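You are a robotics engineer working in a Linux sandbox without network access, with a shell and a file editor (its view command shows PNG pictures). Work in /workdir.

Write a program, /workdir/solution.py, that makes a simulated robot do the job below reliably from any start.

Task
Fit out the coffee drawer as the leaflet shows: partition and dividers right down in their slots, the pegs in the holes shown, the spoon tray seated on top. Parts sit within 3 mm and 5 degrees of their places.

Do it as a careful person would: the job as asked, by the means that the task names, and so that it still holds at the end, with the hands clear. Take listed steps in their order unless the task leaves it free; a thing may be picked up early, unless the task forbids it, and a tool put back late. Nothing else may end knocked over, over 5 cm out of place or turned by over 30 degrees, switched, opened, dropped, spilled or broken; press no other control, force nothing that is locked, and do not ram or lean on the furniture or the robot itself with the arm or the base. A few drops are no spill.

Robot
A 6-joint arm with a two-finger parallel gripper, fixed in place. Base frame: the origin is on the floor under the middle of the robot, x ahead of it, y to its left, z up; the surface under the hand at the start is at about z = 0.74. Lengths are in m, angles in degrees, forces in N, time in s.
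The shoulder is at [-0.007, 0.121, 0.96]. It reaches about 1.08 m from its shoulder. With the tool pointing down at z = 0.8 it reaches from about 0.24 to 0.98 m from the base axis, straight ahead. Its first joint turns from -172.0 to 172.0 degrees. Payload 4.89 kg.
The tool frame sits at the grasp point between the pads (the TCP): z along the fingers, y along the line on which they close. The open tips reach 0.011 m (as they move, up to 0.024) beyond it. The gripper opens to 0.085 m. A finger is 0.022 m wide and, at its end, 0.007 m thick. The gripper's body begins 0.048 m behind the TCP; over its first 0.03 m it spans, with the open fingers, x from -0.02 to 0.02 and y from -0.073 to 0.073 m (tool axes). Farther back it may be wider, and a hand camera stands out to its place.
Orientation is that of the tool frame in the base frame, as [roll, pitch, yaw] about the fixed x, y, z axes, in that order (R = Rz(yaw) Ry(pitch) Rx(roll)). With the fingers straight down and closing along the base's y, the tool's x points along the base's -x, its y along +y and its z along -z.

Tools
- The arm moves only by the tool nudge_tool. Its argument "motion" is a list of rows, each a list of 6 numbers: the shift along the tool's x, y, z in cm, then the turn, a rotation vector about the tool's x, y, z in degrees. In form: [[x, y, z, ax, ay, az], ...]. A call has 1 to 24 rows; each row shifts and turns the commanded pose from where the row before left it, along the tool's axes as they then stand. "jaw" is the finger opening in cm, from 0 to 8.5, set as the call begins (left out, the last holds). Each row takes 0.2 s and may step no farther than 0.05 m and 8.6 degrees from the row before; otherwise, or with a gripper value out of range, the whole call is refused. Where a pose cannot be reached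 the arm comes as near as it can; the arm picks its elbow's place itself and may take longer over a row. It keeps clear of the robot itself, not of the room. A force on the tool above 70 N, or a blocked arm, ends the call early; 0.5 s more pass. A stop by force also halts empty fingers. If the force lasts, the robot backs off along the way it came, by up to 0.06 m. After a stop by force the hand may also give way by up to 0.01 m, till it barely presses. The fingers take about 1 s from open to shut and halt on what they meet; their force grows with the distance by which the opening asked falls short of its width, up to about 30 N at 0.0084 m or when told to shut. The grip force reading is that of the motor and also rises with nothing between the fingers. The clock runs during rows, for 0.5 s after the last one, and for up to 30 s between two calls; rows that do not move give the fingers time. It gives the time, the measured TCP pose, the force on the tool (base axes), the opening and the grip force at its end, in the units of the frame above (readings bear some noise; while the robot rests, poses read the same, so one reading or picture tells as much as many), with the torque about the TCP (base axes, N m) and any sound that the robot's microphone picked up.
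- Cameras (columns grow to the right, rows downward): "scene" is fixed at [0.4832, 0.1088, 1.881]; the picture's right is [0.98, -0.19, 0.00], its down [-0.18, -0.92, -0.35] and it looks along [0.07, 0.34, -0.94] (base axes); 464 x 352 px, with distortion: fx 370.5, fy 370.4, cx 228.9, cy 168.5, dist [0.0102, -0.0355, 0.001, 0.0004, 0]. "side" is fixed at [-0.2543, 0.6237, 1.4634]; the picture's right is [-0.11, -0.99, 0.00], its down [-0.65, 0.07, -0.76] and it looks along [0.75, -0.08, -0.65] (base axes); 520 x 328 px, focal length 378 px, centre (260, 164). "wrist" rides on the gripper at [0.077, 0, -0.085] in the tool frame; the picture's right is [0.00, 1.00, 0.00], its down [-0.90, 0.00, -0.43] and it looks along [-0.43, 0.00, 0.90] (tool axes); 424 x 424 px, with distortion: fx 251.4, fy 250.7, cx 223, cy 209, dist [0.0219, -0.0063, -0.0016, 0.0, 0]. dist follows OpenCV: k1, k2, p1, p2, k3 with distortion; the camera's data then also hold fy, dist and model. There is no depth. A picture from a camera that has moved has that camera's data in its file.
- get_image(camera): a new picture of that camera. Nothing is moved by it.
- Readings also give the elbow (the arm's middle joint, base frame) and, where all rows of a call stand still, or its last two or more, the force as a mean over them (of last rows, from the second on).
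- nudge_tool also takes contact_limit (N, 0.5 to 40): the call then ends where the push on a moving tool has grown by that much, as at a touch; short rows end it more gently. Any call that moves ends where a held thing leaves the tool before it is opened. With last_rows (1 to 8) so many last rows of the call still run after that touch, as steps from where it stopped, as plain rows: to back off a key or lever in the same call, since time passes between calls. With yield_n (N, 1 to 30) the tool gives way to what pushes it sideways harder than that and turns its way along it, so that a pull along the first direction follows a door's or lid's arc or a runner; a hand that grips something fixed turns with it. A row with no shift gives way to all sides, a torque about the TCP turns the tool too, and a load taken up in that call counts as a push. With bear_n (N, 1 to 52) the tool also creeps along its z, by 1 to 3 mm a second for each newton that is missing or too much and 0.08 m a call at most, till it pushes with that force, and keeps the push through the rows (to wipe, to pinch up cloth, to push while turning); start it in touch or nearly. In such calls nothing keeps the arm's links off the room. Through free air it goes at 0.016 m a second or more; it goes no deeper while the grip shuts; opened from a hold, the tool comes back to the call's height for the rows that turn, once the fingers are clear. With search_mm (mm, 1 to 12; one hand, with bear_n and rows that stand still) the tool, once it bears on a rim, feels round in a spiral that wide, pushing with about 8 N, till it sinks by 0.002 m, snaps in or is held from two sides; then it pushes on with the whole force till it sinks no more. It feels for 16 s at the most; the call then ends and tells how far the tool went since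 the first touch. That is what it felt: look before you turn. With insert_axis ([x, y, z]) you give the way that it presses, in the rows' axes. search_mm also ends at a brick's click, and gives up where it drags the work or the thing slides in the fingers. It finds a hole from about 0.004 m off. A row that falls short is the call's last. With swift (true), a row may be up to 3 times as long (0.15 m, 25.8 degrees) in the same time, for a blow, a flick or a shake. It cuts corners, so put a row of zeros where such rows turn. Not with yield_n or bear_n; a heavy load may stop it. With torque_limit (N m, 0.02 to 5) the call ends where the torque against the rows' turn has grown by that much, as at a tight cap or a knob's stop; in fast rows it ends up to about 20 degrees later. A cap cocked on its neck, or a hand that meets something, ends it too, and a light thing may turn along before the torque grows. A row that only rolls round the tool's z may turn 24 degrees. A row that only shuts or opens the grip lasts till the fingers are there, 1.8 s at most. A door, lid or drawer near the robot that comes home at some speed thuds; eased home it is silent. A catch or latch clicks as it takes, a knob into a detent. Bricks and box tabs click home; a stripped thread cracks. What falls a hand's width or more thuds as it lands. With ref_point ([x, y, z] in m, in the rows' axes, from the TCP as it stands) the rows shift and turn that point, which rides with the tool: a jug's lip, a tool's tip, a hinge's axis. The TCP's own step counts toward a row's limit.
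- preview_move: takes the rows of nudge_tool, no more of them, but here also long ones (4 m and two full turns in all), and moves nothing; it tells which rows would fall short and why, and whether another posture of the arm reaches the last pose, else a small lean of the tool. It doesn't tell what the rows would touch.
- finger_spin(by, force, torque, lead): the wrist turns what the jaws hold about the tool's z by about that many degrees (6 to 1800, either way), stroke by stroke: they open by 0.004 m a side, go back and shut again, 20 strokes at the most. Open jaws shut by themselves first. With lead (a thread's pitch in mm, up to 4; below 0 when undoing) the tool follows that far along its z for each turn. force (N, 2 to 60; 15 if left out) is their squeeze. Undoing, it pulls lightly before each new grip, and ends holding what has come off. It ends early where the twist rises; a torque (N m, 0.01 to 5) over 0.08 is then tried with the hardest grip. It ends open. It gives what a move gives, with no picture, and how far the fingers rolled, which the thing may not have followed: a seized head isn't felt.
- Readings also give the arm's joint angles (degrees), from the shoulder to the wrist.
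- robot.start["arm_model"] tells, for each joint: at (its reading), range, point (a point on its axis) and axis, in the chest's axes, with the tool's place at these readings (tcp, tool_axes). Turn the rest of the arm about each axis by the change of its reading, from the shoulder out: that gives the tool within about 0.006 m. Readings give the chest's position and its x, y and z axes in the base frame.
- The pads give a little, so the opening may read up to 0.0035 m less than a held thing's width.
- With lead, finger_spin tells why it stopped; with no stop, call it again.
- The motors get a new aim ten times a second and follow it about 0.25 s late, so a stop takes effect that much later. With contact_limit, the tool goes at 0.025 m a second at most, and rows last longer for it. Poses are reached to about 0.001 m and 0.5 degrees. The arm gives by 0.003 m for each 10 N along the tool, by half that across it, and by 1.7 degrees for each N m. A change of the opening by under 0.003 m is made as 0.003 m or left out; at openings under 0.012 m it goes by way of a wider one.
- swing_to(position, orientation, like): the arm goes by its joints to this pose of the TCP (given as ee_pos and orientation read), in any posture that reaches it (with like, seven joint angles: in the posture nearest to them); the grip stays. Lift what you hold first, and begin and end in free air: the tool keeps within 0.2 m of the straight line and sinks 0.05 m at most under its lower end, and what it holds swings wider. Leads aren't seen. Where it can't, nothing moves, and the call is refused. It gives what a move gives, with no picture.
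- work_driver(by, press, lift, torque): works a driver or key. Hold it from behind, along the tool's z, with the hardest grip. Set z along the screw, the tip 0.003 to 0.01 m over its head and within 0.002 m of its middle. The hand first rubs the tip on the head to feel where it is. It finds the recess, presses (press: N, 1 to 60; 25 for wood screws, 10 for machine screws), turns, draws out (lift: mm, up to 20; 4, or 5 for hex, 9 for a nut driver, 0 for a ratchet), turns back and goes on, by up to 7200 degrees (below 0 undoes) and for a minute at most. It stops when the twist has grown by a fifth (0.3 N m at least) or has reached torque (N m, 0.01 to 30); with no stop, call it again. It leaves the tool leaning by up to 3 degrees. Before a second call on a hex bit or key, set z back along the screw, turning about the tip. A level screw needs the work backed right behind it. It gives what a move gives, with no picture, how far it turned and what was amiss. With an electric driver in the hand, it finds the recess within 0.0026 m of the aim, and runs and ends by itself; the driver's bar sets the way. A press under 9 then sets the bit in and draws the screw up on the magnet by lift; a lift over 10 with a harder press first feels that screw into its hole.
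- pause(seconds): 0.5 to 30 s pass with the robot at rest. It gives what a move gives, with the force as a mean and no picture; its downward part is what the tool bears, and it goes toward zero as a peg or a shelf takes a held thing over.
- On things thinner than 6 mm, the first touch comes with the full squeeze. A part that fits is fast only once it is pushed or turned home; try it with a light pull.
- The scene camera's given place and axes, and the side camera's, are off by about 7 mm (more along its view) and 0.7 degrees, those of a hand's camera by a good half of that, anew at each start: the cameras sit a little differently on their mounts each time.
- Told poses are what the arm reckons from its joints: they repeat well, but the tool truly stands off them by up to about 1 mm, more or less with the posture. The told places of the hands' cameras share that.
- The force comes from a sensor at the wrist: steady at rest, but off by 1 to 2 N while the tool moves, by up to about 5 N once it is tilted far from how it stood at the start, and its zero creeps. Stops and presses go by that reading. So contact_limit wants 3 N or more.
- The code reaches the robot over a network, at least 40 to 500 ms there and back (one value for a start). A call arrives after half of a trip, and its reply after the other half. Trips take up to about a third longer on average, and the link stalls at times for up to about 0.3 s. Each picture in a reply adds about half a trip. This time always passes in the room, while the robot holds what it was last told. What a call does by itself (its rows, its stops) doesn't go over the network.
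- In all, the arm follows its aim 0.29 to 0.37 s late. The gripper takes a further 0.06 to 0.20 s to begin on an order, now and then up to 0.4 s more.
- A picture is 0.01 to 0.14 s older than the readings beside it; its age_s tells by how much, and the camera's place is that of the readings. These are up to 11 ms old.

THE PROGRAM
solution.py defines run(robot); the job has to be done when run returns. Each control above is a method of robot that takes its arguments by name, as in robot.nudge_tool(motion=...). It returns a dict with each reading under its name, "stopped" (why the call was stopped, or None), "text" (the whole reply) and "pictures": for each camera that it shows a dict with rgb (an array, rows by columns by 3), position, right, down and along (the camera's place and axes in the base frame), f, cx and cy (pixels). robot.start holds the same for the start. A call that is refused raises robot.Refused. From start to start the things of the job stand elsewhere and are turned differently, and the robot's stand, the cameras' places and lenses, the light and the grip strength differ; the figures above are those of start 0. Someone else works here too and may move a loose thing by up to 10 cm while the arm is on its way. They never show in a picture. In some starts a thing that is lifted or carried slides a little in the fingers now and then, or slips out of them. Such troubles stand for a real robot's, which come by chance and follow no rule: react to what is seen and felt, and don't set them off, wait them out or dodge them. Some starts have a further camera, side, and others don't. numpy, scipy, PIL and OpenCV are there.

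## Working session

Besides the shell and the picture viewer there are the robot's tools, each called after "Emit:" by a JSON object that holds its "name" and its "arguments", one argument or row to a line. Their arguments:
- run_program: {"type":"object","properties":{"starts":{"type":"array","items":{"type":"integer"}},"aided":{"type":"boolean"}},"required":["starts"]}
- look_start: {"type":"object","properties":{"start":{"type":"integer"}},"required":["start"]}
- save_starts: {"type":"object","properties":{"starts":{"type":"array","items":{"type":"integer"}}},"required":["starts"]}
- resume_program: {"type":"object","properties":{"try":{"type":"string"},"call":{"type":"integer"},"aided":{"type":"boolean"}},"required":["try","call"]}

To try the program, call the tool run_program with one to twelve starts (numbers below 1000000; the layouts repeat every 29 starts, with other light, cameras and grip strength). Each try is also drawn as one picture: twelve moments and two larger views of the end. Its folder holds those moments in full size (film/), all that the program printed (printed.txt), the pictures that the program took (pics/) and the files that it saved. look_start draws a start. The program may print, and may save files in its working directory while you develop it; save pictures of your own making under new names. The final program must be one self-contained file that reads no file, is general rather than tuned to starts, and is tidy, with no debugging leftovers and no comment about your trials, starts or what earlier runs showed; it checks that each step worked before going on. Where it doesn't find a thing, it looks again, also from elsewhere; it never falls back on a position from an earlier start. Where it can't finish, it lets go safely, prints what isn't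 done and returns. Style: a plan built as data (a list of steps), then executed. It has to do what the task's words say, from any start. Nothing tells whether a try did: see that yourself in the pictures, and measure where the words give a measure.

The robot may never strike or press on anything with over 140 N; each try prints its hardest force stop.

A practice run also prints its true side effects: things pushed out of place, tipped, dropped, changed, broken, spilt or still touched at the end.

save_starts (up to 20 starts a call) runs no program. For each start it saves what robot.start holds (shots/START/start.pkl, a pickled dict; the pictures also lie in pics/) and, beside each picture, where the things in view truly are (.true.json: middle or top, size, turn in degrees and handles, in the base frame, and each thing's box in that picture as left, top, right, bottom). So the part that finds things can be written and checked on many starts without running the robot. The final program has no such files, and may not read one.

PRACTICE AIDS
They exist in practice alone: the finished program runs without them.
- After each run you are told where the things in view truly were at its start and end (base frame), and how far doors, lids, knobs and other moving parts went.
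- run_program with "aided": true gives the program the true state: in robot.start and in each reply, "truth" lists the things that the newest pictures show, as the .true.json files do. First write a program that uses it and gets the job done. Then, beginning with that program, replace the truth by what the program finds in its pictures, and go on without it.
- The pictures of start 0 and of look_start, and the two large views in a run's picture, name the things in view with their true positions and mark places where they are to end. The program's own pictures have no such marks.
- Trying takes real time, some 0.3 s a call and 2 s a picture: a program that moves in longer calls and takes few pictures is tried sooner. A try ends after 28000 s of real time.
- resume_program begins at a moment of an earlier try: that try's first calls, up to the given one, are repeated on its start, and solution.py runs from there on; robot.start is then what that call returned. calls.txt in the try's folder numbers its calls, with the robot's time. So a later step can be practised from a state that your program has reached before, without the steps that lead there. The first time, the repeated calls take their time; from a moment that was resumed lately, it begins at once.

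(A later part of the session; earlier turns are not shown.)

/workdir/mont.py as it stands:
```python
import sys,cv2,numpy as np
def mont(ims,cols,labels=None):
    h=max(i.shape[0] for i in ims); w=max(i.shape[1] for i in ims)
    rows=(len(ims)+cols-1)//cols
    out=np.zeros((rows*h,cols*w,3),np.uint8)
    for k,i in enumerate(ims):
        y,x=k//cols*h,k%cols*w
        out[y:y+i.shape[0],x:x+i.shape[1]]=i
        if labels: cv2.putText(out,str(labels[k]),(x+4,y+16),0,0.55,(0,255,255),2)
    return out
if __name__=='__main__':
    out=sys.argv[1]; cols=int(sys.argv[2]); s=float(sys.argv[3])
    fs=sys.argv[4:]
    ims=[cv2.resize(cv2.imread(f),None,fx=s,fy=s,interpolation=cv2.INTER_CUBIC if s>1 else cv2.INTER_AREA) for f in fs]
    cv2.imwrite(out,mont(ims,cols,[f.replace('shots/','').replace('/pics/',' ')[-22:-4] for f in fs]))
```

View /workdir/v/a.png

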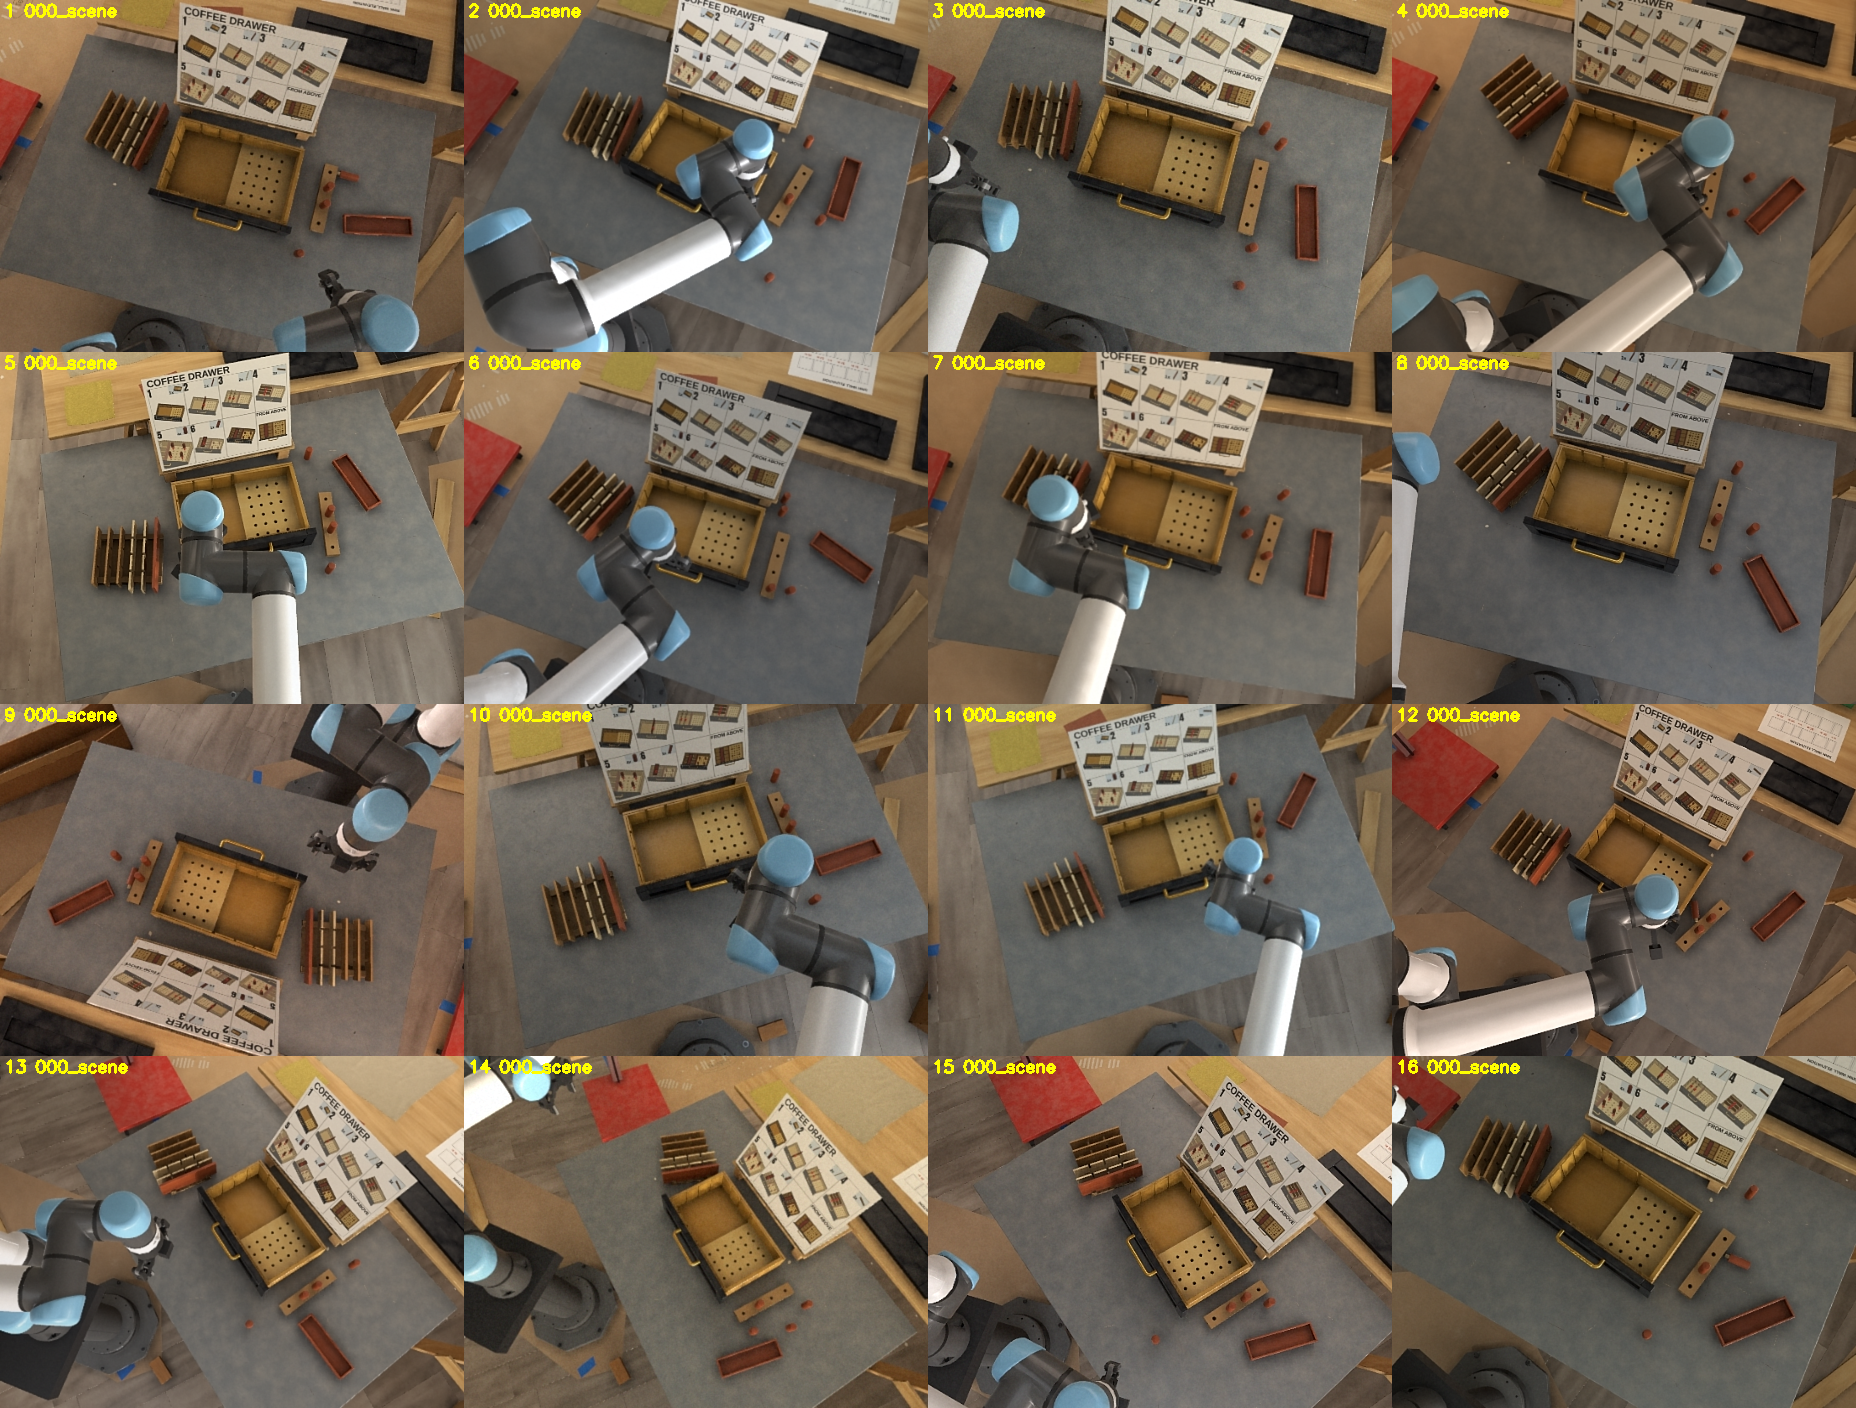

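View /workdir/v/b.png

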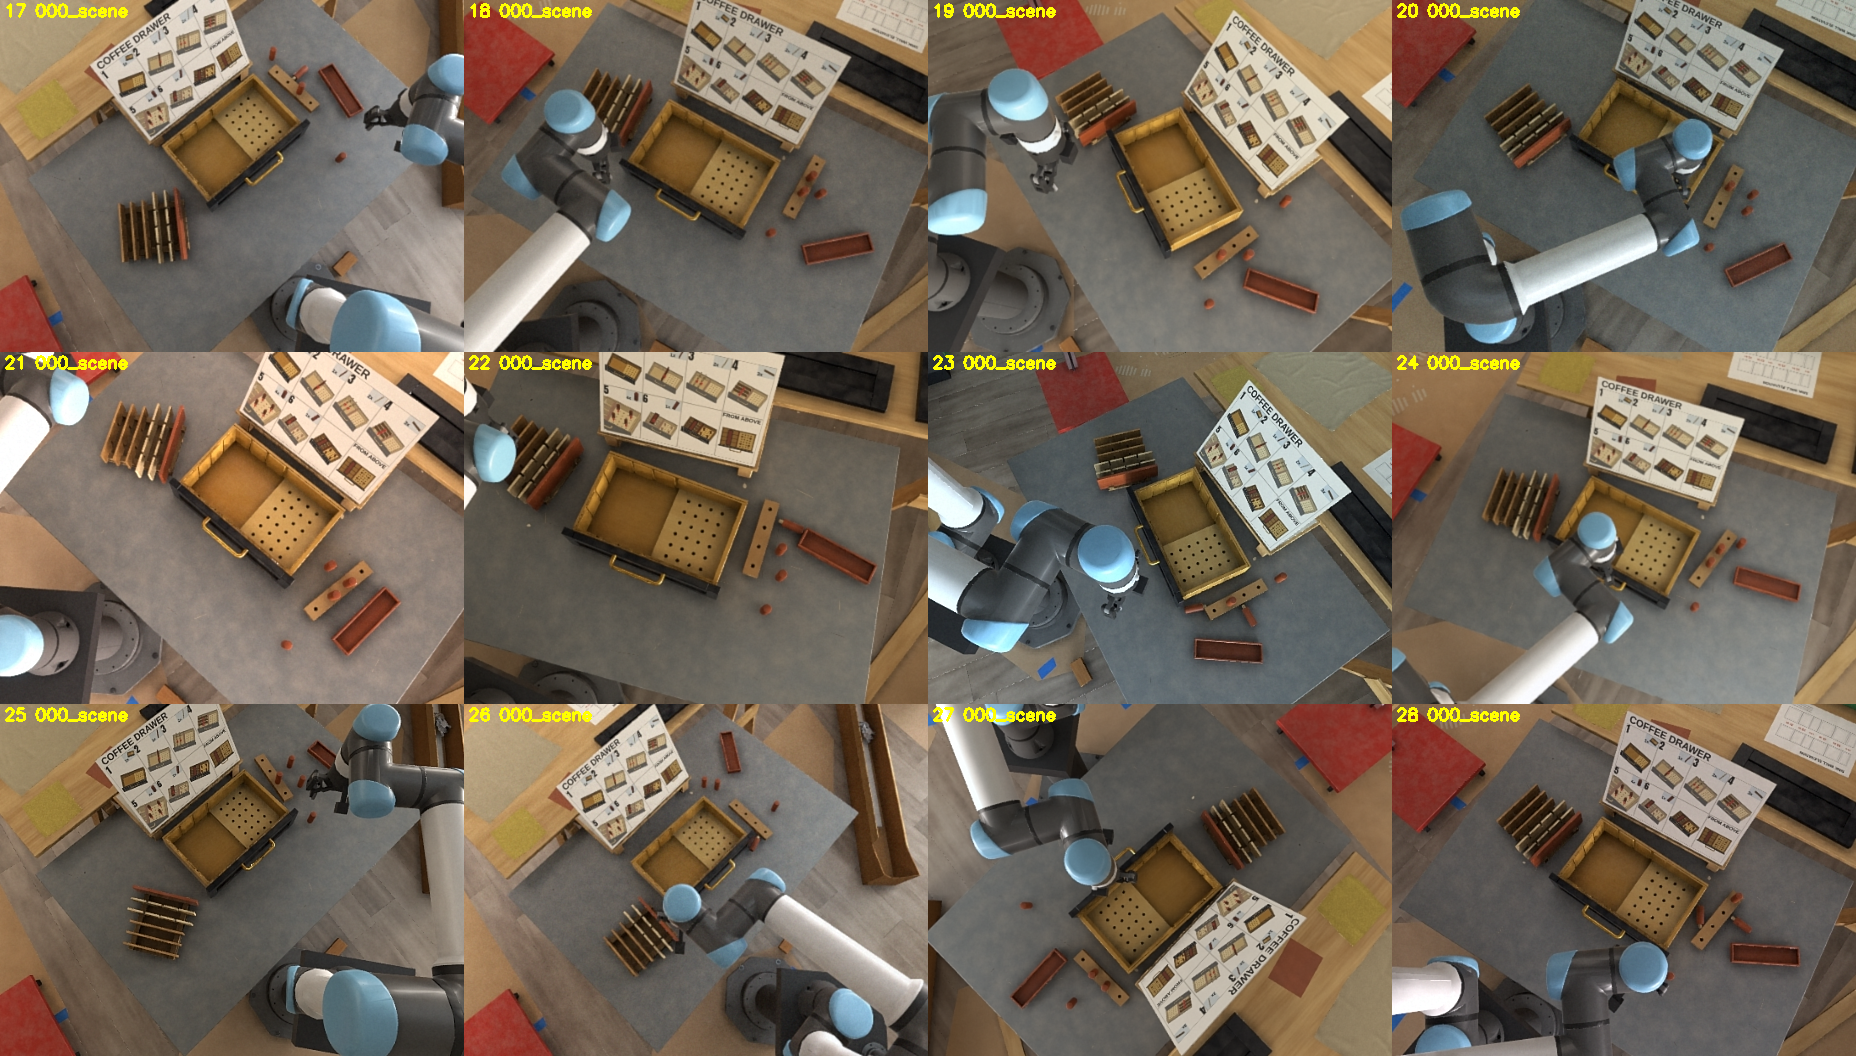

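```bash
cd /workdir; cat > tab.py <<'E'
import json,pickle,glob,numpy as np
def things(i):
    out={}
    for c in ('scene','side','wrist'):
        try: t=json.load(open(f'shots/{i}/pics/000_{c}.true.json'))['things']
        except: continue
        for o in t: out[(o['name'],tuple(o['centre']))]=o
    return list(out.values())
if __name__=='__main__':
  for i in range(29):
    t=things(i)
    d=[o for o in t if o['name']=='coffee drawer'][0]
    a=np.radians(d['yaw']);R=np.array([[np.cos(a),-np.sin(a)],[np.sin(a),np.cos(a)]])
    s=f"{i} D{d['centre']} {d['yaw']} r={np.hypot(*d['centre'][:2]):.2f}\n   "
    for o in t:
        if o['name'] in('coffee drawer','long divider','cross divider'):continue
        p=R.T@(np.array(o['centre'][:2])-d['centre'][:2])
        s+=f" {o['name'].split()[-1][:4]}({p[0]*1000:.0f},{p[1]*1000:.0f},{(o['yaw']-d['yaw']+180)%360-180:.0f}{'L' if o['tilt']>10 else 'B' if o['centre'][2]==0.783 else ''} r{np.hypot(o['centre'][0]-0.06,o['centre'][1]):.2f})"
    print(s)
E
python3 tab.py
```

```text
0 D[0.564, 0.464, 0.793] -44.0 r=0.73
    part(-307,-27,77 r0.71) peg(275,-102,-2L r0.66) peg(361,0,141 r0.79) peg(275,75,-2B r0.82) peg(234,296,-59 r1.02) tray(454,99,-114 r0.93) bloc(274,48,-2 r0.80) leaf(-40,312,7 r1.00)
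1 D[0.541, 0.446, 0.793] -39.0 r=0.70
    part(-266,69,83 r0.74) peg(251,-146,-137 r0.61) peg(290,11,0B r0.76) peg(290,65,0B r0.81) peg(345,125,-90L r0.89) tray(459,-1,-77 r0.85) bloc(290,38,0 r0.79)
2 D[0.469, 0.401, 0.793] -46.0 r=0.62
    part(-255,11,99 r0.64) peg(330,-189,-145 r0.50) peg(281,44,-5B r0.68) peg(391,33,-31 r0.72) peg(258,247,145 r0.86) tray(417,167,6 r0.85) bloc(284,71,-5 r0.70)
3 D[0.661, -0.064, 0.793] -82.0 r=0.66
    part(-267,60,100 r0.66) peg(285,-238,-25 r0.55) peg(296,-137,-108 r0.63) peg(310,161,-161 r0.88) peg(258,195,-20 r0.88) tray(426,-25,12 r0.80) hold(-356,45,10 r0.67)
4 D[0.492, 0.4, 0.793] -40.0 r=0.63
    part(-286,87,62 r0.70) peg(240,-90,-174 r0.59) peg(371,90,-140 r0.81) peg(351,-25,-38 r0.70) peg(246,252,-56 r0.90) tray(468,39,150 r0.83) bloc(276,48,3 r0.72) leaf(-13,309,3 r0.90)
5 D[0.536, 0.449, 0.793] -39.0 r=0.70
    part(-272,-63,80 r0.61) peg(230,-202,42 r0.55) peg(269,-81,-8B r0.67) peg(277,-27,-8B r0.72) peg(265,188,49 r0.91) tray(399,67,18 r0.86)
6 D[0.661, -0.064, 0.793] -82.0 r=0.66
    part(-270,-12,69 r0.59) peg(275,-78,0B r0.66) peg(334,-65,-64 r0.71) peg(247,217,12 r0.89) peg(250,170,117 r0.85) tray(464,91,-110 r0.91) leaf(-0,280,0 r0.88) bloc(275,3,0 r0.72) hold(-355,21,-21 r0.64)
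7 D[0.509, 0.432, 0.793] -46.0 r=0.67
    part(-267,-9,82 r0.67) peg(235,98,96 r0.76) peg(326,-14,-4B r0.69) peg(258,34,-99 r0.71) peg(334,181,71 r0.87) tray(486,16,5 r0.80) hold(-357,4,-8 r0.72) leaf(-34,272,9 r0.90)
8 D[0.516, 0.427, 0.793] -41.0 r=0.67
    part(-266,21,67 r0.67) peg(308,-70,-72 r0.66) peg(278,60,-2B r0.76) peg(379,66,98 r0.82) peg(300,229,110 r0.93) tray(463,-84,-139 r0.75) hold(-350,56,-23 r0.74)
9 D[0.683, -0.215, 0.793] -85.0 r=0.72
    part(-274,78,105 r0.68) peg(371,6,-78 r0.88) peg(273,-7,0B r0.80) peg(273,47,0B r0.85) peg(306,53,-177L r0.87) tray(423,176,136 r1.04) hold(-362,56,15 r0.66)
10 D[0.584, 0.493, 0.793] -37.0 r=0.76
    part(-278,-73,94 r0.65) peg(276,-243,14 r0.61) peg(282,-15,2B r0.80) peg(280,38,2B r0.85) peg(296,163,59 r0.97) tray(423,-143,-87 r0.79)
11 D[0.584, 0.493, 0.793] -37.0 r=0.76
    part(-282,-17,98 r0.71) peg(263,-156,176 r0.67) peg(289,-6,-11B r0.81) peg(299,46,-11B r0.86) peg(265,200,-4 r0.99) tray(450,75,-45 r0.97) bloc(294,20,-11 r0.84)
12 D[0.465, -0.568, 0.793] -132.0 r=0.73
    part(-270,-119,92 r0.57) peg(229,-1,-143L r0.78) peg(266,-54,-14B r0.75) peg(279,-2,-14B r0.80) peg(279,252,-54 r1.03) tray(460,137,163 r1.02) bloc(273,-28,-14 r0.78)
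13 D[0.575, 0.482, 0.793] -40.0 r=0.75
    part(-282,-103,84 r0.63) peg(258,-192,-74 r0.61) peg(275,4,3B r0.79) peg(273,58,3B r0.84) peg(280,209,-117 r0.98) tray(436,-23,94 r0.85)
14 D[0.637, 0.406, 0.793] -38.0 r=0.76
    part(-266,41,72 r0.72) peg(331,-62,171 r0.81) peg(272,-2,-2B r0.82) peg(379,49,41 r0.93) peg(346,135,18 r0.98) tray(392,-112,169 r0.82)
15 D[0.62, 0.458, 0.793] -44.0 r=0.77
    part(-291,-73,80 r0.68) peg(223,-205,-19 r0.60) peg(256,29,1B r0.82) peg(255,82,1B r0.87) peg(303,134,37 r0.94) tray(406,103,164 r0.96)
16 D[0.719, -0.051, 0.793] -89.0 r=0.72
    part(-264,7,107 r0.69) peg(254,-187,72 r0.57) peg(278,32,-2B r0.77) peg(341,112,-79L r0.87) peg(269,287,-85 r1.00) tray(455,0,-33 r0.84) hold(-349,-20,17 r0.70)
17 D[0.513, 0.422, 0.793] -37.0 r=0.66
    part(-301,-75,58 r0.57) peg(222,-248,54 r0.49) peg(289,11,3B r0.74) peg(345,66,-88L r0.81) peg(312,175,35 r0.89) tray(403,-76,167 r0.74) bloc(288,38,3 r0.76)
18 D[0.564, 0.478, 0.793] -39.0 r=0.74
    part(-270,65,97 r0.77) peg(268,-47,46 r0.74) peg(293,107,-1B r0.88) peg(293,161,-1B r0.93) peg(341,131,167 r0.93) tray(457,17,-48 r0.89) hold(-359,53,7 r0.79)
19 D[0.557, 0.469, 0.793] -47.0 r=0.73
    part(-263,-83,101 r0.66) peg(369,-58,-90 r0.72) peg(270,34,10B r0.77) peg(303,105,22 r0.84) peg(214,287,-140 r0.99) tray(423,140,134 r0.92)
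20 D[0.513, 0.427, 0.793] -40.0 r=0.67
    part(-281,-147,73 r0.52) peg(313,-152,160 r0.60) peg(357,4,110 r0.76) peg(275,40,3B r0.75) peg(348,57,-98 r0.80) tray(464,-114,-34 r0.74) bloc(277,13,3 r0.72) leaf(-12,276,3 r0.90)
21 D[0.548, 0.387, 0.793] -37.0 r=0.67
    part(-296,-5,117 r0.61) peg(293,-218,-63 r0.59) peg(307,-44,-11B r0.73) peg(319,9,-11B r0.77) peg(255,13,173 r0.74) tray(414,-34,173 r0.81) hold(-377,-46,27 r0.60)
22 D[0.628, -0.174, 0.793] -89.0 r=0.65
    part(-314,45,79 r0.62) peg(325,-91,-168 r0.70) peg(335,4,77 r0.77) peg(313,68,-169 r0.80) peg(321,147,87L r0.87) tray(455,110,81 r0.93) hold(-402,62,-11 r0.66)
23 D[0.615, 0.366, 0.793] -44.0 r=0.72
    part(-274,-77,81 r0.59) peg(230,-56,167L r0.70) peg(259,47,2B r0.80) peg(317,86,-87L r0.87) peg(257,227,-164 r0.96) tray(381,-24,-28 r0.82)
24 D[0.591, 0.442, 0.793] -47.0 r=0.74
    part(-275,-7,103 r0.72) peg(278,-62,127 r0.70) peg(260,81,-10B r0.83) peg(269,135,-10B r0.88) peg(319,185,72 r0.95) tray(443,112,102 r0.94) bloc(264,108,-10 r0.85) leaf(-41,306,10 r1.00)
25 D[0.513, 0.422, 0.793] -37.0 r=0.66
    part(-311,-6,123 r0.64) peg(253,-143,-172 r0.59) peg(276,46,-13B r0.76) peg(331,-19,81 r0.74) peg(361,66,-164 r0.82) tray(491,-33,-178 r0.83)
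26 D[0.539, 0.456, 0.793] -40.0 r=0.71
    part(-263,-81,88 r0.61) peg(215,-118,107L r0.61) peg(381,-72,-70 r0.74) peg(287,161,-169 r0.89) peg(257,206,82 r0.92) tray(453,241,144 r1.04) hold(-354,-78,-2 r0.64)
27 D[0.526, 0.427, 0.793] -41.0 r=0.68
    part(-299,39,81 r0.70) peg(296,-225,-1 r0.55) peg(276,74,4B r0.78) peg(273,128,4B r0.83) peg(387,96,-55 r0.86) tray(419,-29,95 r0.77) leaf(-26,266,4 r0.90) bloc(274,101,4 r0.81)
28 D[0.641, -0.065, 0.793] -86.0 r=0.64
    part(-277,14,82 r0.61) peg(241,-138,-28 r0.56) peg(227,65,31L r0.72) peg(342,117,-95L r0.82) peg(284,168,-7B r0.84) tray(442,75,121 r0.85) bloc(275,88,-7 r0.76)
```

Emit:
{"name": "look_start", "arguments": {
  "start": 22
}}

```text
clock: 0.0
ee_pos: [0.6124, 0.1679, 1.0664]
orientation: [-180.0, 0.0, 180.0]
wrist_force: [0.0, 0.0, 0.0]
moment: [0.0, 0.0, 0.0]
finger_gap: 0.0853
grip_force: 0.1
joint angles: [3.5, 10.3, 0.0, 90.0, 100.2, 90.0, 3.5]
elbow: [0.1347, 0.0118, 1.3779]
chest position: [-0.0, -0.0001, 0.9599]
chest axes: [[1.0, 0.0, 0.0], [0.0, 1.0, 0.0], [0.0, 0.0, 1.0]]
pictures: runs/003_start22/pics/000_scene.png, runs/003_start22/pics/000_wrist.png, runs/003_start22/pics/000_side.png
```

```bash
cd /workdir; cat > lib0.py <<'E'
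import numpy as np, pickle, cv2
from scipy.spatial.transform import Rotation as Rot
def Rz(a):
    a=np.radians(a); return np.array([[np.cos(a),-np.sin(a),0],[np.sin(a),np.cos(a),0],[0,0,1.]])
def pose(r):
    return np.array(r['ee_pos'],float), Rot.from_euler('xyz',r['orientation'],degrees=True).as_matrix()
def down(yaw):
    # tool pointing down; camera looks toward heading yaw
    return Rz(yaw)@np.diag([-1.,1,-1])
class Arm:
    def __init__(s,robot):
        s.r=robot; s.last=robot.start; s.n=0
    def rows(s,p,R,step=0.045,turn=8.0):
        p0,R0=pose(s.last)
        rv=Rot.from_matrix(R0.T@R).as_rotvec()
        n=int(max(1,np.ceil(np.linalg.norm(p-p0)/step),np.ceil(np.degrees(np.linalg.norm(rv))/turn)))
        out=[];Rk=R0
        for k in range(n):
            out.append([*(Rk.T@(p-p0)/n*100),*np.degrees(rv/n)])
            Rk=Rk@Rot.from_rotvec(rv/n).as_matrix()
        return [[float(v) for v in r] for r in out]
    def go(s,p,R,step=0.045,**kw):
        p=np.array(p,float)
        rows=s.rows(p,R,step)
        for i in range(0,len(rows),24):
            s.last=s.r.nudge_tool(motion=rows[i:i+24],**kw)
        q,Q=pose(s.last)
        print('go',p.round(4),'err',((q-p)*1000).round(1),np.degrees(Rot.from_matrix(Q@R.T).as_rotvec()).round(2),s.last['stopped'],s.last['wrist_force'],s.last['joint angles'],list(s.last['pictures']),s.last['clock'])
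        return s.last
    def snap(s,name,cam='wrist'):
        r=s.r.get_image(camera=cam)
        pickle.dump(r,open(f'{name}.pkl','wb'))
        cv2.imwrite(f'{name}.png',r['pictures'][cam]['rgb'][...,::-1])
        return r
def find(tr,name):
    return [o for o in tr if o['name']==name]
E
cat > body.py <<'E'
def run(robot):
    a=Arm(robot)
    tr=robot.start['truth']
    print(type(tr), tr if not isinstance(tr,list) else tr[:2])
    d=find(tr,'coffee drawer')[0]; lf=find(tr,'leaflet')[0]
    D=np.array(d['centre']); D[2]=0; yaw=d['yaw']
    W=lambda x,y,z: D+Rz(yaw)@np.array([x,y,z])
    a.go(W(0,-0.03,1.05),down(yaw+90)); print(a.last['text']); a.snap('top')
    print(a.snap('top2')['text'])
    L=np.array(lf['centre']); RL=Rz(lf['yaw'])
    tilt=np.radians(54)
    up=RL@np.array([0,np.cos(tilt),np.sin(tilt)]); nrm=RL@np.array([0,-np.sin(tilt),np.cos(tilt)]); rt=RL[:,0]
    R=down(lf['yaw']+90); R=R@Rot.from_rotvec([0,np.radians(-40),0]).as_matrix()
    print(R[:,2],nrm)
    k=0
    for v in (0.04,-0.075):
      for u in ((-0.157,-0.052,0.052,0.157) if v>0 else (0.157,0.052,-0.052,-0.157)):
        c=L+rt*u+up*v
        dirn=R@np.array([-0.15,0,1]); dirn/=np.linalg.norm(dirn)
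        cam=c-dirn*0.17
        a.go(cam-R@np.array([0.077,0,-0.085]),R); a.snap(f'leaf{k}'); k+=1
    a.go(W(0,-0.03,1.05),down(yaw+90))
    for i,(x,y) in enumerate([(-0.09,0.06),(0.1,0.06)]):
        a.go(W(x,y,0.92),down(yaw+90)); a.snap(f'dr{i}')
    a.go(W(-0.09,0,0.92),down(yaw+180)); a.snap('dr2')
    a.go(W(-0.35,0,0.95),down(yaw+180)); a.snap('rack0')
    a.go(W(-0.35,0.03,0.92),down(yaw+90)); a.snap('rack1')
    a.go(W(0.3,0,0.95),down(yaw+90)); a.snap('peg0')
    a.go(W(0.28,-0.08,0.85),down(yaw+90)); a.snap('peg1')
    a.go(W(0.44,0.1,0.9),down(yaw+90)); a.snap('tray')
E
cat lib0.py body.py > solution.py
```

```text
(no output)
```

Emit:
{"name": "run_program", "arguments": {
  "starts": [0],
  "aided": true
}}

```text
start 0: the program ran to its end; ended at 56 s after 36 calls; force stops 0; side effects: none; picture: runs/004_start0/film.png
truly, at the start (base frame, m): coffee drawer middle [0.564, 0.464, 0.793], turned -44.0 degrees; drawer partition middle [0.324, 0.658, 0.781], turned 33.0 degrees; long divider middle [0.305, 0.689, 0.771], turned 33.0 degrees; long divider middle [0.285, 0.719, 0.771], turned 33.0 degrees; cross divider middle [0.266, 0.749, 0.771], turned 33.0 degrees; cross divider middle [0.246, 0.779, 0.771], turned 33.0 degrees; cross divider middle [0.226, 0.809, 0.771], turned 33.0 degrees; saucer peg middle [0.691, 0.199, 0.751], turned -46.0 degrees; saucer peg middle [0.824, 0.213, 0.774], turned 97.0 degrees; saucer peg middle [0.814, 0.327, 0.783], turned -46.0 degrees; saucer peg middle [0.938, 0.515, 0.774], turned -103.0 degrees; spoon tray middle [0.959, 0.22, 0.754], turned -158.0 degrees; drilled peg block middle [0.794, 0.308, 0.75], turned -46.0 degrees; leaflet middle [0.752, 0.716, 0.949], turned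 -37.0 degrees
truly, at the end (base frame, m): coffee drawer middle [0.564, 0.464, 0.793], turned -44.0 degrees; drawer partition middle [0.324, 0.658, 0.781], turned 33.0 degrees; long divider middle [0.305, 0.689, 0.771], turned 33.0 degrees; long divider middle [0.285, 0.719, 0.771], turned 33.0 degrees; cross divider middle [0.266, 0.749, 0.771], turned 33.0 degrees; cross divider middle [0.246, 0.779, 0.771], turned 33.0 degrees; cross divider middle [0.226, 0.809, 0.771], turned 33.0 degrees; saucer peg middle [0.691, 0.199, 0.751], turned -46.0 degrees; saucer peg middle [0.824, 0.213, 0.774], turned 97.0 degrees; saucer peg middle [0.814, 0.327, 0.783], turned -46.0 degrees; saucer peg middle [0.938, 0.515, 0.774], turned -103.0 degrees; spoon tray middle [0.959, 0.22, 0.754], turned -158.0 degrees; drilled peg block middle [0.794, 0.308, 0.75], turned -46.0 degrees
.0, 0.0], [0.0, 1.0, 0.0], [0.0, 0.0, 1.0]]
taken
[ 0.38683924  0.51335301 -0.76604444] [-0.48687858 -0.6461097   0.58778525]
go [0.6325 0.8183 1.0783] err [ 0.3 -0.5  1.5] [-0.17 -0.06 -0.23] None [-0.7, 1.5, 0.9] [46.3, 59.0, 0.0, 27.7, 126.5, 85.9, -5.1] [] 6.3
go [0.7163 0.7551 1.0783] err [0.7 0.2 0.2] [ 0.03 -0.12  0.44] None [-0.4, 1.6, 1.4] [39.1, 59.5, 0.0, 26.9, 125.6, 80.9, -11.1] [] 8.7
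go [0.7994 0.6925 1.0783] err [-0.3 -0.2 -1. ] [ 0.11  0.3  -0.14] None [0.0, 1.1, 1.1] [32.4, 64.3, 0.0, 17.4, 119.7, 76.8, -15.8] [] 10.9
go [0.8833 0.6293 1.0783] err [-38.9  27.1  -0.6] [ 0.43 -0.42 -0.26] None [-0.3, 1.8, 1.1] [28.8, 71.1, 0.0, 3.8, 113.0, 74.7, -18.7] [] 13.1
go [0.8426 0.5753 0.9853] err [-0.6 -0.4  0.6] [ 0.13  0.   -0.14] None [-0.3, 1.5, 1.8] [23.8, 55.3, 0.0, 48.0, 139.6, 71.7, -23.0] [] 15.6
go [0.7587 0.6385 0.9853] err [-0.3  0.5 -1. ] [-0.05 -0.06  0.14] None [0.0, 1.6, 1.1] [30.7, 51.0, 0.0, 56.7, 145.4, 75.8, -17.6] [] 18.0
go [0.6757 0.7011 0.9853] err [ 0.8 -1.7  0.3] [-0.05 -0.06  0.24] None [0.1, 1.5, 1.5] [37.8, 48.7, 0.0, 61.1, 148.7, 80.2, -12.0] [] 21.2
go [0.5918 0.7643 0.9853] err [0.3 0.5 0.4] [-0.   0.  -0.2] None [0.2, 0.7, 1.3] [45.7, 48.7, 0.0, 61.2, 149.6, 85.5, -5.4] [] 23.6
go [0.5432 0.4424 1.05  ] err [-0.6  1.7  0.2] [-0.07  0.21  0.1 ] None [-0.4, 0.6, 0.0] [30.8, 21.5, 0.0, 77.7, 99.0, 90.0, -15.3] [] 27.8
go [0.5409 0.5697 0.92  ] err [0.4 0.2 0.7] [-0.22  0.21  0.1 ] None [-0.2, 0.0, -0.1] [39.5, 38.5, 0.0, 70.7, 109.0, 90.0, -6.7] [] 29.9
go [0.6776 0.4377 0.92  ] err [-0.1 -1.7 -0.1] [ 0.14  0.   -0.3 ] None [-0.3, 0.7, 0.0] [25.0, 39.8, 0.0, 68.8, 108.6, 89.9, -20.7] [] 32.5
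go [0.4993 0.5265 0.92  ] err [ 0.1  0.2 -0.6] [ 0.15 -0.42 -0.2 ] None [0.3, 0.2, -0.3] [38.9, 30.5, 0.0, 84.5, 115.4, 90.1, -96.8] [] 36.6
go [0.3122 0.7071 0.95  ] err [-0.2 -0.9  0.6] [0.06 0.35 0.1 ] None [0.0, 0.0, 0.0] [60.0, 37.7, 0.0, 67.6, 105.2, 89.7, -76.1] [] 40.4
go [0.3331 0.7287 0.92  ] err [-0.8 -0.6  0.6] [-0.14 -0.    0.2 ] None [-0.2, -0.1, 0.2] [59.6, 42.9, 0.0, 63.1, 105.9, 90.1, 13.4] [] 45.3
go [0.7798 0.2556 0.95  ] err [-1.  -0.1  0.3] [-0.    0.14  0.2 ] None [-0.1, -0.1, 0.2] [9.5, 39.7, 0.0, 64.3, 103.8, 90.0, -36.7] [] 50.0
go [0.7098 0.2119 0.85  ] err [-0.2  0.6  0.2] [ 0.   -0.14 -0.3 ] None [-0.6, 0.2, 0.1] [6.8, 34.8, 0.0, 88.7, 123.7, 90.0, -38.8] [] 52.4
go [0.95   0.2303 0.9   ] err [-11.7  -1.   -2. ] [-0.07 -0.21  0.2 ] None [-0.8, -0.1, 0.2] [6.2, 76.3, 0.0, 2.1, 78.7, 90.1, -40.0] [] 55.6
```

```bash
cd /workdir/runs/004_start0; ls . pics; head -60 printed.txt | cut -c1-400; cat calls.txt | head; python3 ../../mont.py ../../v/a.png 4 1.1 leaf{0,1,2,3,7,6,5,4}.png
```

```text
.:
calls.txt
dr0.pkl
dr0.png
dr1.pkl
dr1.png
dr2.pkl
dr2.png
film
film.png
leaf0.pkl
leaf0.png
leaf1.pkl
leaf1.png
leaf2.pkl
leaf2.png
leaf3.pkl
leaf3.png
leaf4.pkl
leaf4.png
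leaf5.pkl
leaf5.png
leaf6.pkl
leaf6.png
leaf7.pkl
leaf7.png
peg0.pkl
peg0.png
peg1.pkl
peg1.png
pics
printed.txt
rack0.pkl
rack0.png
rack1.pkl
rack1.png
solution.py
top.pkl
top.png
top2.pkl
top2.png
tray.pkl
tray.png

pics:
000_scene.json
000_scene.png
000_side.json
000_side.png
000_wrist.json
000_wrist.png
002_wrist.json
002_wrist.png
003_wrist.json
003_wrist.png
006_wrist.json
006_wrist.png
008_wrist.json
008_wrist.png
010_wrist.json
010_wrist.png
013_wrist.json
013_wrist.png
015_wrist.json
015_wrist.png
017_wrist.json
017_wrist.png
020_wrist.json
020_wrist.png
023_wrist.json
023_wrist.png
027_wrist.json
027_wrist.png
029_wrist.json
029_wrist.png
032_wrist.json
032_wrist.png
034_wrist.json
034_wrist.png
037_wrist.json
037_wrist.png
039_wrist.json
039_wrist.png
042_wrist.json
042_wrist.png
045_wrist.json
045_wrist.png
<class 'list'> [{'name': 'coffee drawer', 'centre': [0.564, 0.464, 0.793], 'size': [0.41, 0.289, 0.106], 'yaw': -44.0, 'tilt': 0, 'foot_top_z': [0.74, 0.846], 'handles': [[0.469, 0.366, 0.831]]}, {'name': 'drawer partition', 'centre': [0.324, 0.658, 0.781], 'size': [0.216, 0.009, 0.07], 'yaw': 33.0, 'tilt': 0, 'foot_top_z': [0.746, 0.816]}]
go [0.5432 0.4424 1.05  ] err [-0.5  0.4 -0.4] [-0.07  0.21  0.1 ] None [-0.2, -0.1, -0.5] [30.7, 21.4, 0.0, 77.9, 99.1, 89.9, -15.4] [] 2.1
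clock: 2.1
ee_pos: [0.5427, 0.4428, 1.0496]
orientation: [179.9, -0.2, -133.9]
wrist_force: [-0.2, -0.1, -0.5]
moment: [0.03, -0.05, 0.0]
finger_gap: 0.0852
grip_force: 0.0
joint angles: [30.7, 21.4, 0.0, 77.9, 99.1, 89.9, -15.4]
elbow: [0.19, 0.085, 1.3561]
joints allow a turn about the tool's z of: [190.0, -160.0]
chest position: [-0.0001, -0.0, 0.9601]
chest axes: [[1.0, 0.0, 0.0], [0.0, 1.0, 0.0], [0.0, 0.0, 1.0]]
taken
[ 0.38683924  0.51335301 -0.76604444] [-0.48687858 -0.6461097   0.58778525]
go [0.6325 0.8183 1.0783] err [ 0.3 -0.5  1.5] [-0.17 -0.06 -0.23] None [-0.7, 1.5, 0.9] [46.3, 59.0, 0.0, 27.7, 126.5, 85.9, -5.1] [] 6.3
go [0.7163 0.7551 1.0783] err [0.7 0.2 0.2] [ 0.03 -0.12  0.44] None [-0.4, 1.6, 1.4] [39.1, 59.5, 0.0, 26.9, 125.6, 80.9, -11.1] [] 8.7
go [0.7994 0.6925 1.0783] err [-0.3 -0.2 -1. ] [ 0.11  0.3  -0.14] None [0.0, 1.1, 1.1] [32.4, 64.3, 0.0, 17.4, 119.7, 76.8, -15.8] [] 10.9
go [0.8833 0.6293 1.0783] err [-38.9  27.1  -0.6] [ 0.43 -0.42 -0.26] None [-0.3, 1.8, 1.1] [28.8, 71.1, 0.0, 3.8, 113.0, 74.7, -18.7] [] 13.1
go [0.8426 0.5753 0.9853] err [-0.6 -0.4  0.6] [ 0.13  0.   -0.14] None [-0.3, 1.5, 1.8] [23.8, 55.3, 0.0, 48.0, 139.6, 71.7, -23.0] [] 15.6
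go [0.7587 0.6385 0.9853] err [-0.3  0.5 -1. ] [-0.05 -0.06  0.14] None [0.0, 1.6, 1.1] [30.7, 51.0, 0.0, 56.7, 145.4, 75.8, -17.6] [] 18.0
go [0.6757 0.7011 0.9853] err [ 0.8 -1.7  0.3] [-0.05 -0.06  0.24] None [0.1, 1.5, 1.5] [37.8, 48.7, 0.0, 61.1, 148.7, 80.2, -12.0] [] 21.2
go [0.5918 0.7643 0.9853] err [0.3 0.5 0.4] [-0.   0.  -0.2] None [0.2, 0.7, 1.3] [45.7, 48.7, 0.0, 61.2, 149.6, 85.5, -5.4] [] 23.6
go [0.5432 0.4424 1.05  ] err [-0.6  1.7  0.2] [-0.07  0.21  0.1 ] None [-0.4, 0.6, 0.0] [30.8, 21.5, 0.0, 77.7, 99.0, 90.0, -15.3] [] 27.8
go [0.5409 0.5697 0.92  ] err [0.4 0.2 0.7] [-0.22  0.21  0.1 ] None [-0.2, 0.0, -0.1] [39.5, 38.5, 0.0, 70.7, 109.0, 90.0, -6.7] [] 29.9
go [0.6776 0.4377 0.92  ] err [-0.1 -1.7 -0.1] [ 0.14  0.   -0.3 ] None [-0.3, 0.7, 0.0] [25.0, 39.8, 0.0, 68.8, 108.6, 89.9, -20.7] [] 32.5
go [0.4993 0.5265 0.92  ] err [ 0.1  0.2 -0.6] [ 0.15 -0.42 -0.2 ] None [0.3, 0.2, -0.3] [38.9, 30.5, 0.0, 84.5, 115.4, 90.1, -96.8] [] 36.6
go [0.3122 0.7071 0.95  ] err [-0.2 -0.9  0.6] [0.06 0.35 0.1 ] None [0.0, 0.0, 0.0] [60.0, 37.7, 0.0, 67.6, 105.2, 89.7, -76.1] [] 40.4
go [0.3331 0.7287 0.92  ] err [-0.8 -0.6  0.6] [-0.14 -0.    0.2 ] None [-0.2, -0.1, 0.2] [59.6, 42.9, 0.0, 63.1, 105.9, 90.1, 13.4] [] 45.3
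go [0.7798 0.2556 0.95  ] err [-1.  -0.1  0.3] [-0.    0.14  0.2 ] None [-0.1, -0.1, 0.2] [9.5, 39.7, 0.0, 64.3, 103.8, 90.0, -36.7] [] 50.0
go [0.7098 0.2119 0.85  ] err [-0.2  0.6  0.2] [ 0.   -0.14 -0.3 ] None [-0.6, 0.2, 0.1] [6.8, 34.8, 0.0, 88.7, 123.7, 90.0, -38.8] [] 52.4
go [0.95   0.2303 0.9   ] err [-11.7  -1.   -2. ] [-0.07 -0.21  0.2 ] None [-0.8, -0.1, 0.2] [6.2, 76.3, 0.0, 2.1, 78.7, 90.1, -40.0] [] 55.6
1 2.1 s nudge_tool
2 2.6 s get_image
3 3.2 s get_image
4 6.3 s nudge_tool
5 6.8 s get_image
6 8.7 s nudge_tool
7 9.1 s get_image
8 10.9 s nudge_tool
9 11.3 s get_image
10 13.1 s nudge_tool
```

View /workdir/v/a.png

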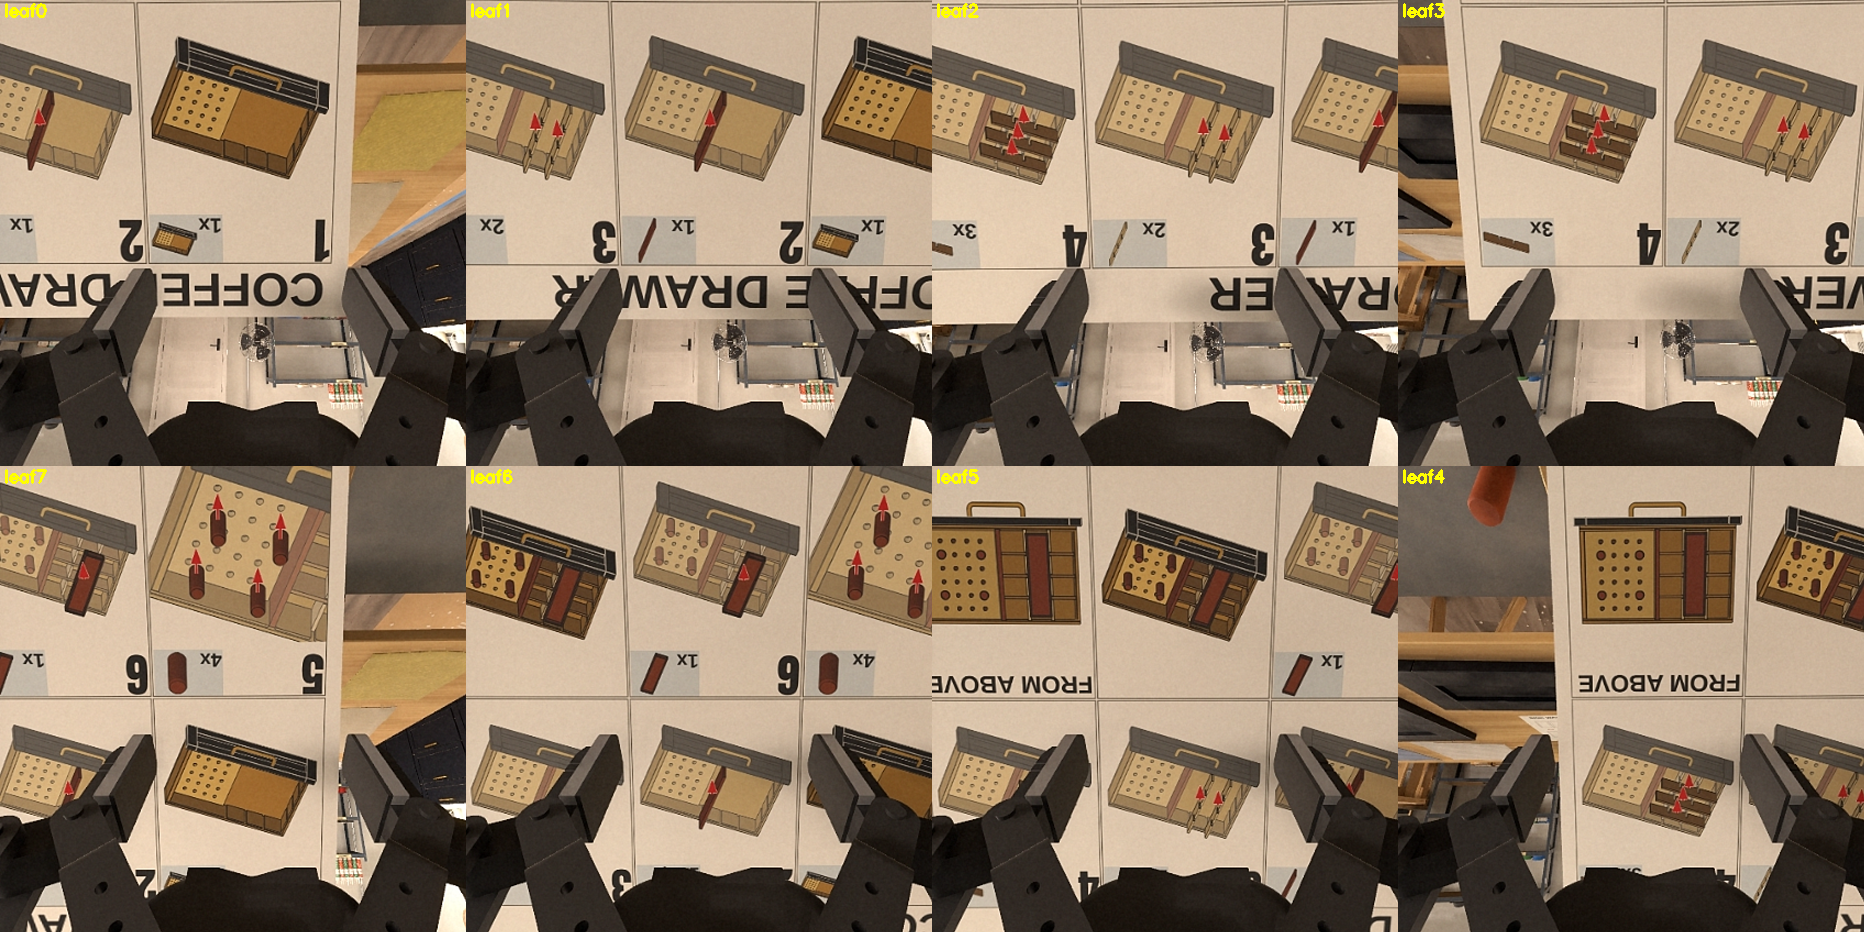

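```bash
cd /workdir/runs/004_start0; python3 - <<'E'
import cv2,numpy as np,sys
sys.path.insert(0,'/workdir')
from mont import mont
def c(f,l,t,r,b,s): return cv2.resize(cv2.imread(f)[t:b,l:r][::-1,::-1],None,fx=s,fy=s,interpolation=cv2.INTER_CUBIC)
cv2.imwrite('/workdir/v/a.png',mont([c('leaf4.png',150,20,320,160,5),c('leaf7.png',130,0,310,170,4.5),c('leaf5.png',140,25,320,175,4.8),c('leaf2.png',130,25,320,175,4.6)],2))
E
python3 ../../mont.py ../../v/b.png 2 2 top.png dr0.png dr1.png dr2.png
python3 ../../mont.py ../../v/c.png 2 2 rack0.png rack1.png peg1.png tray.png
```

```text
(no output)
```

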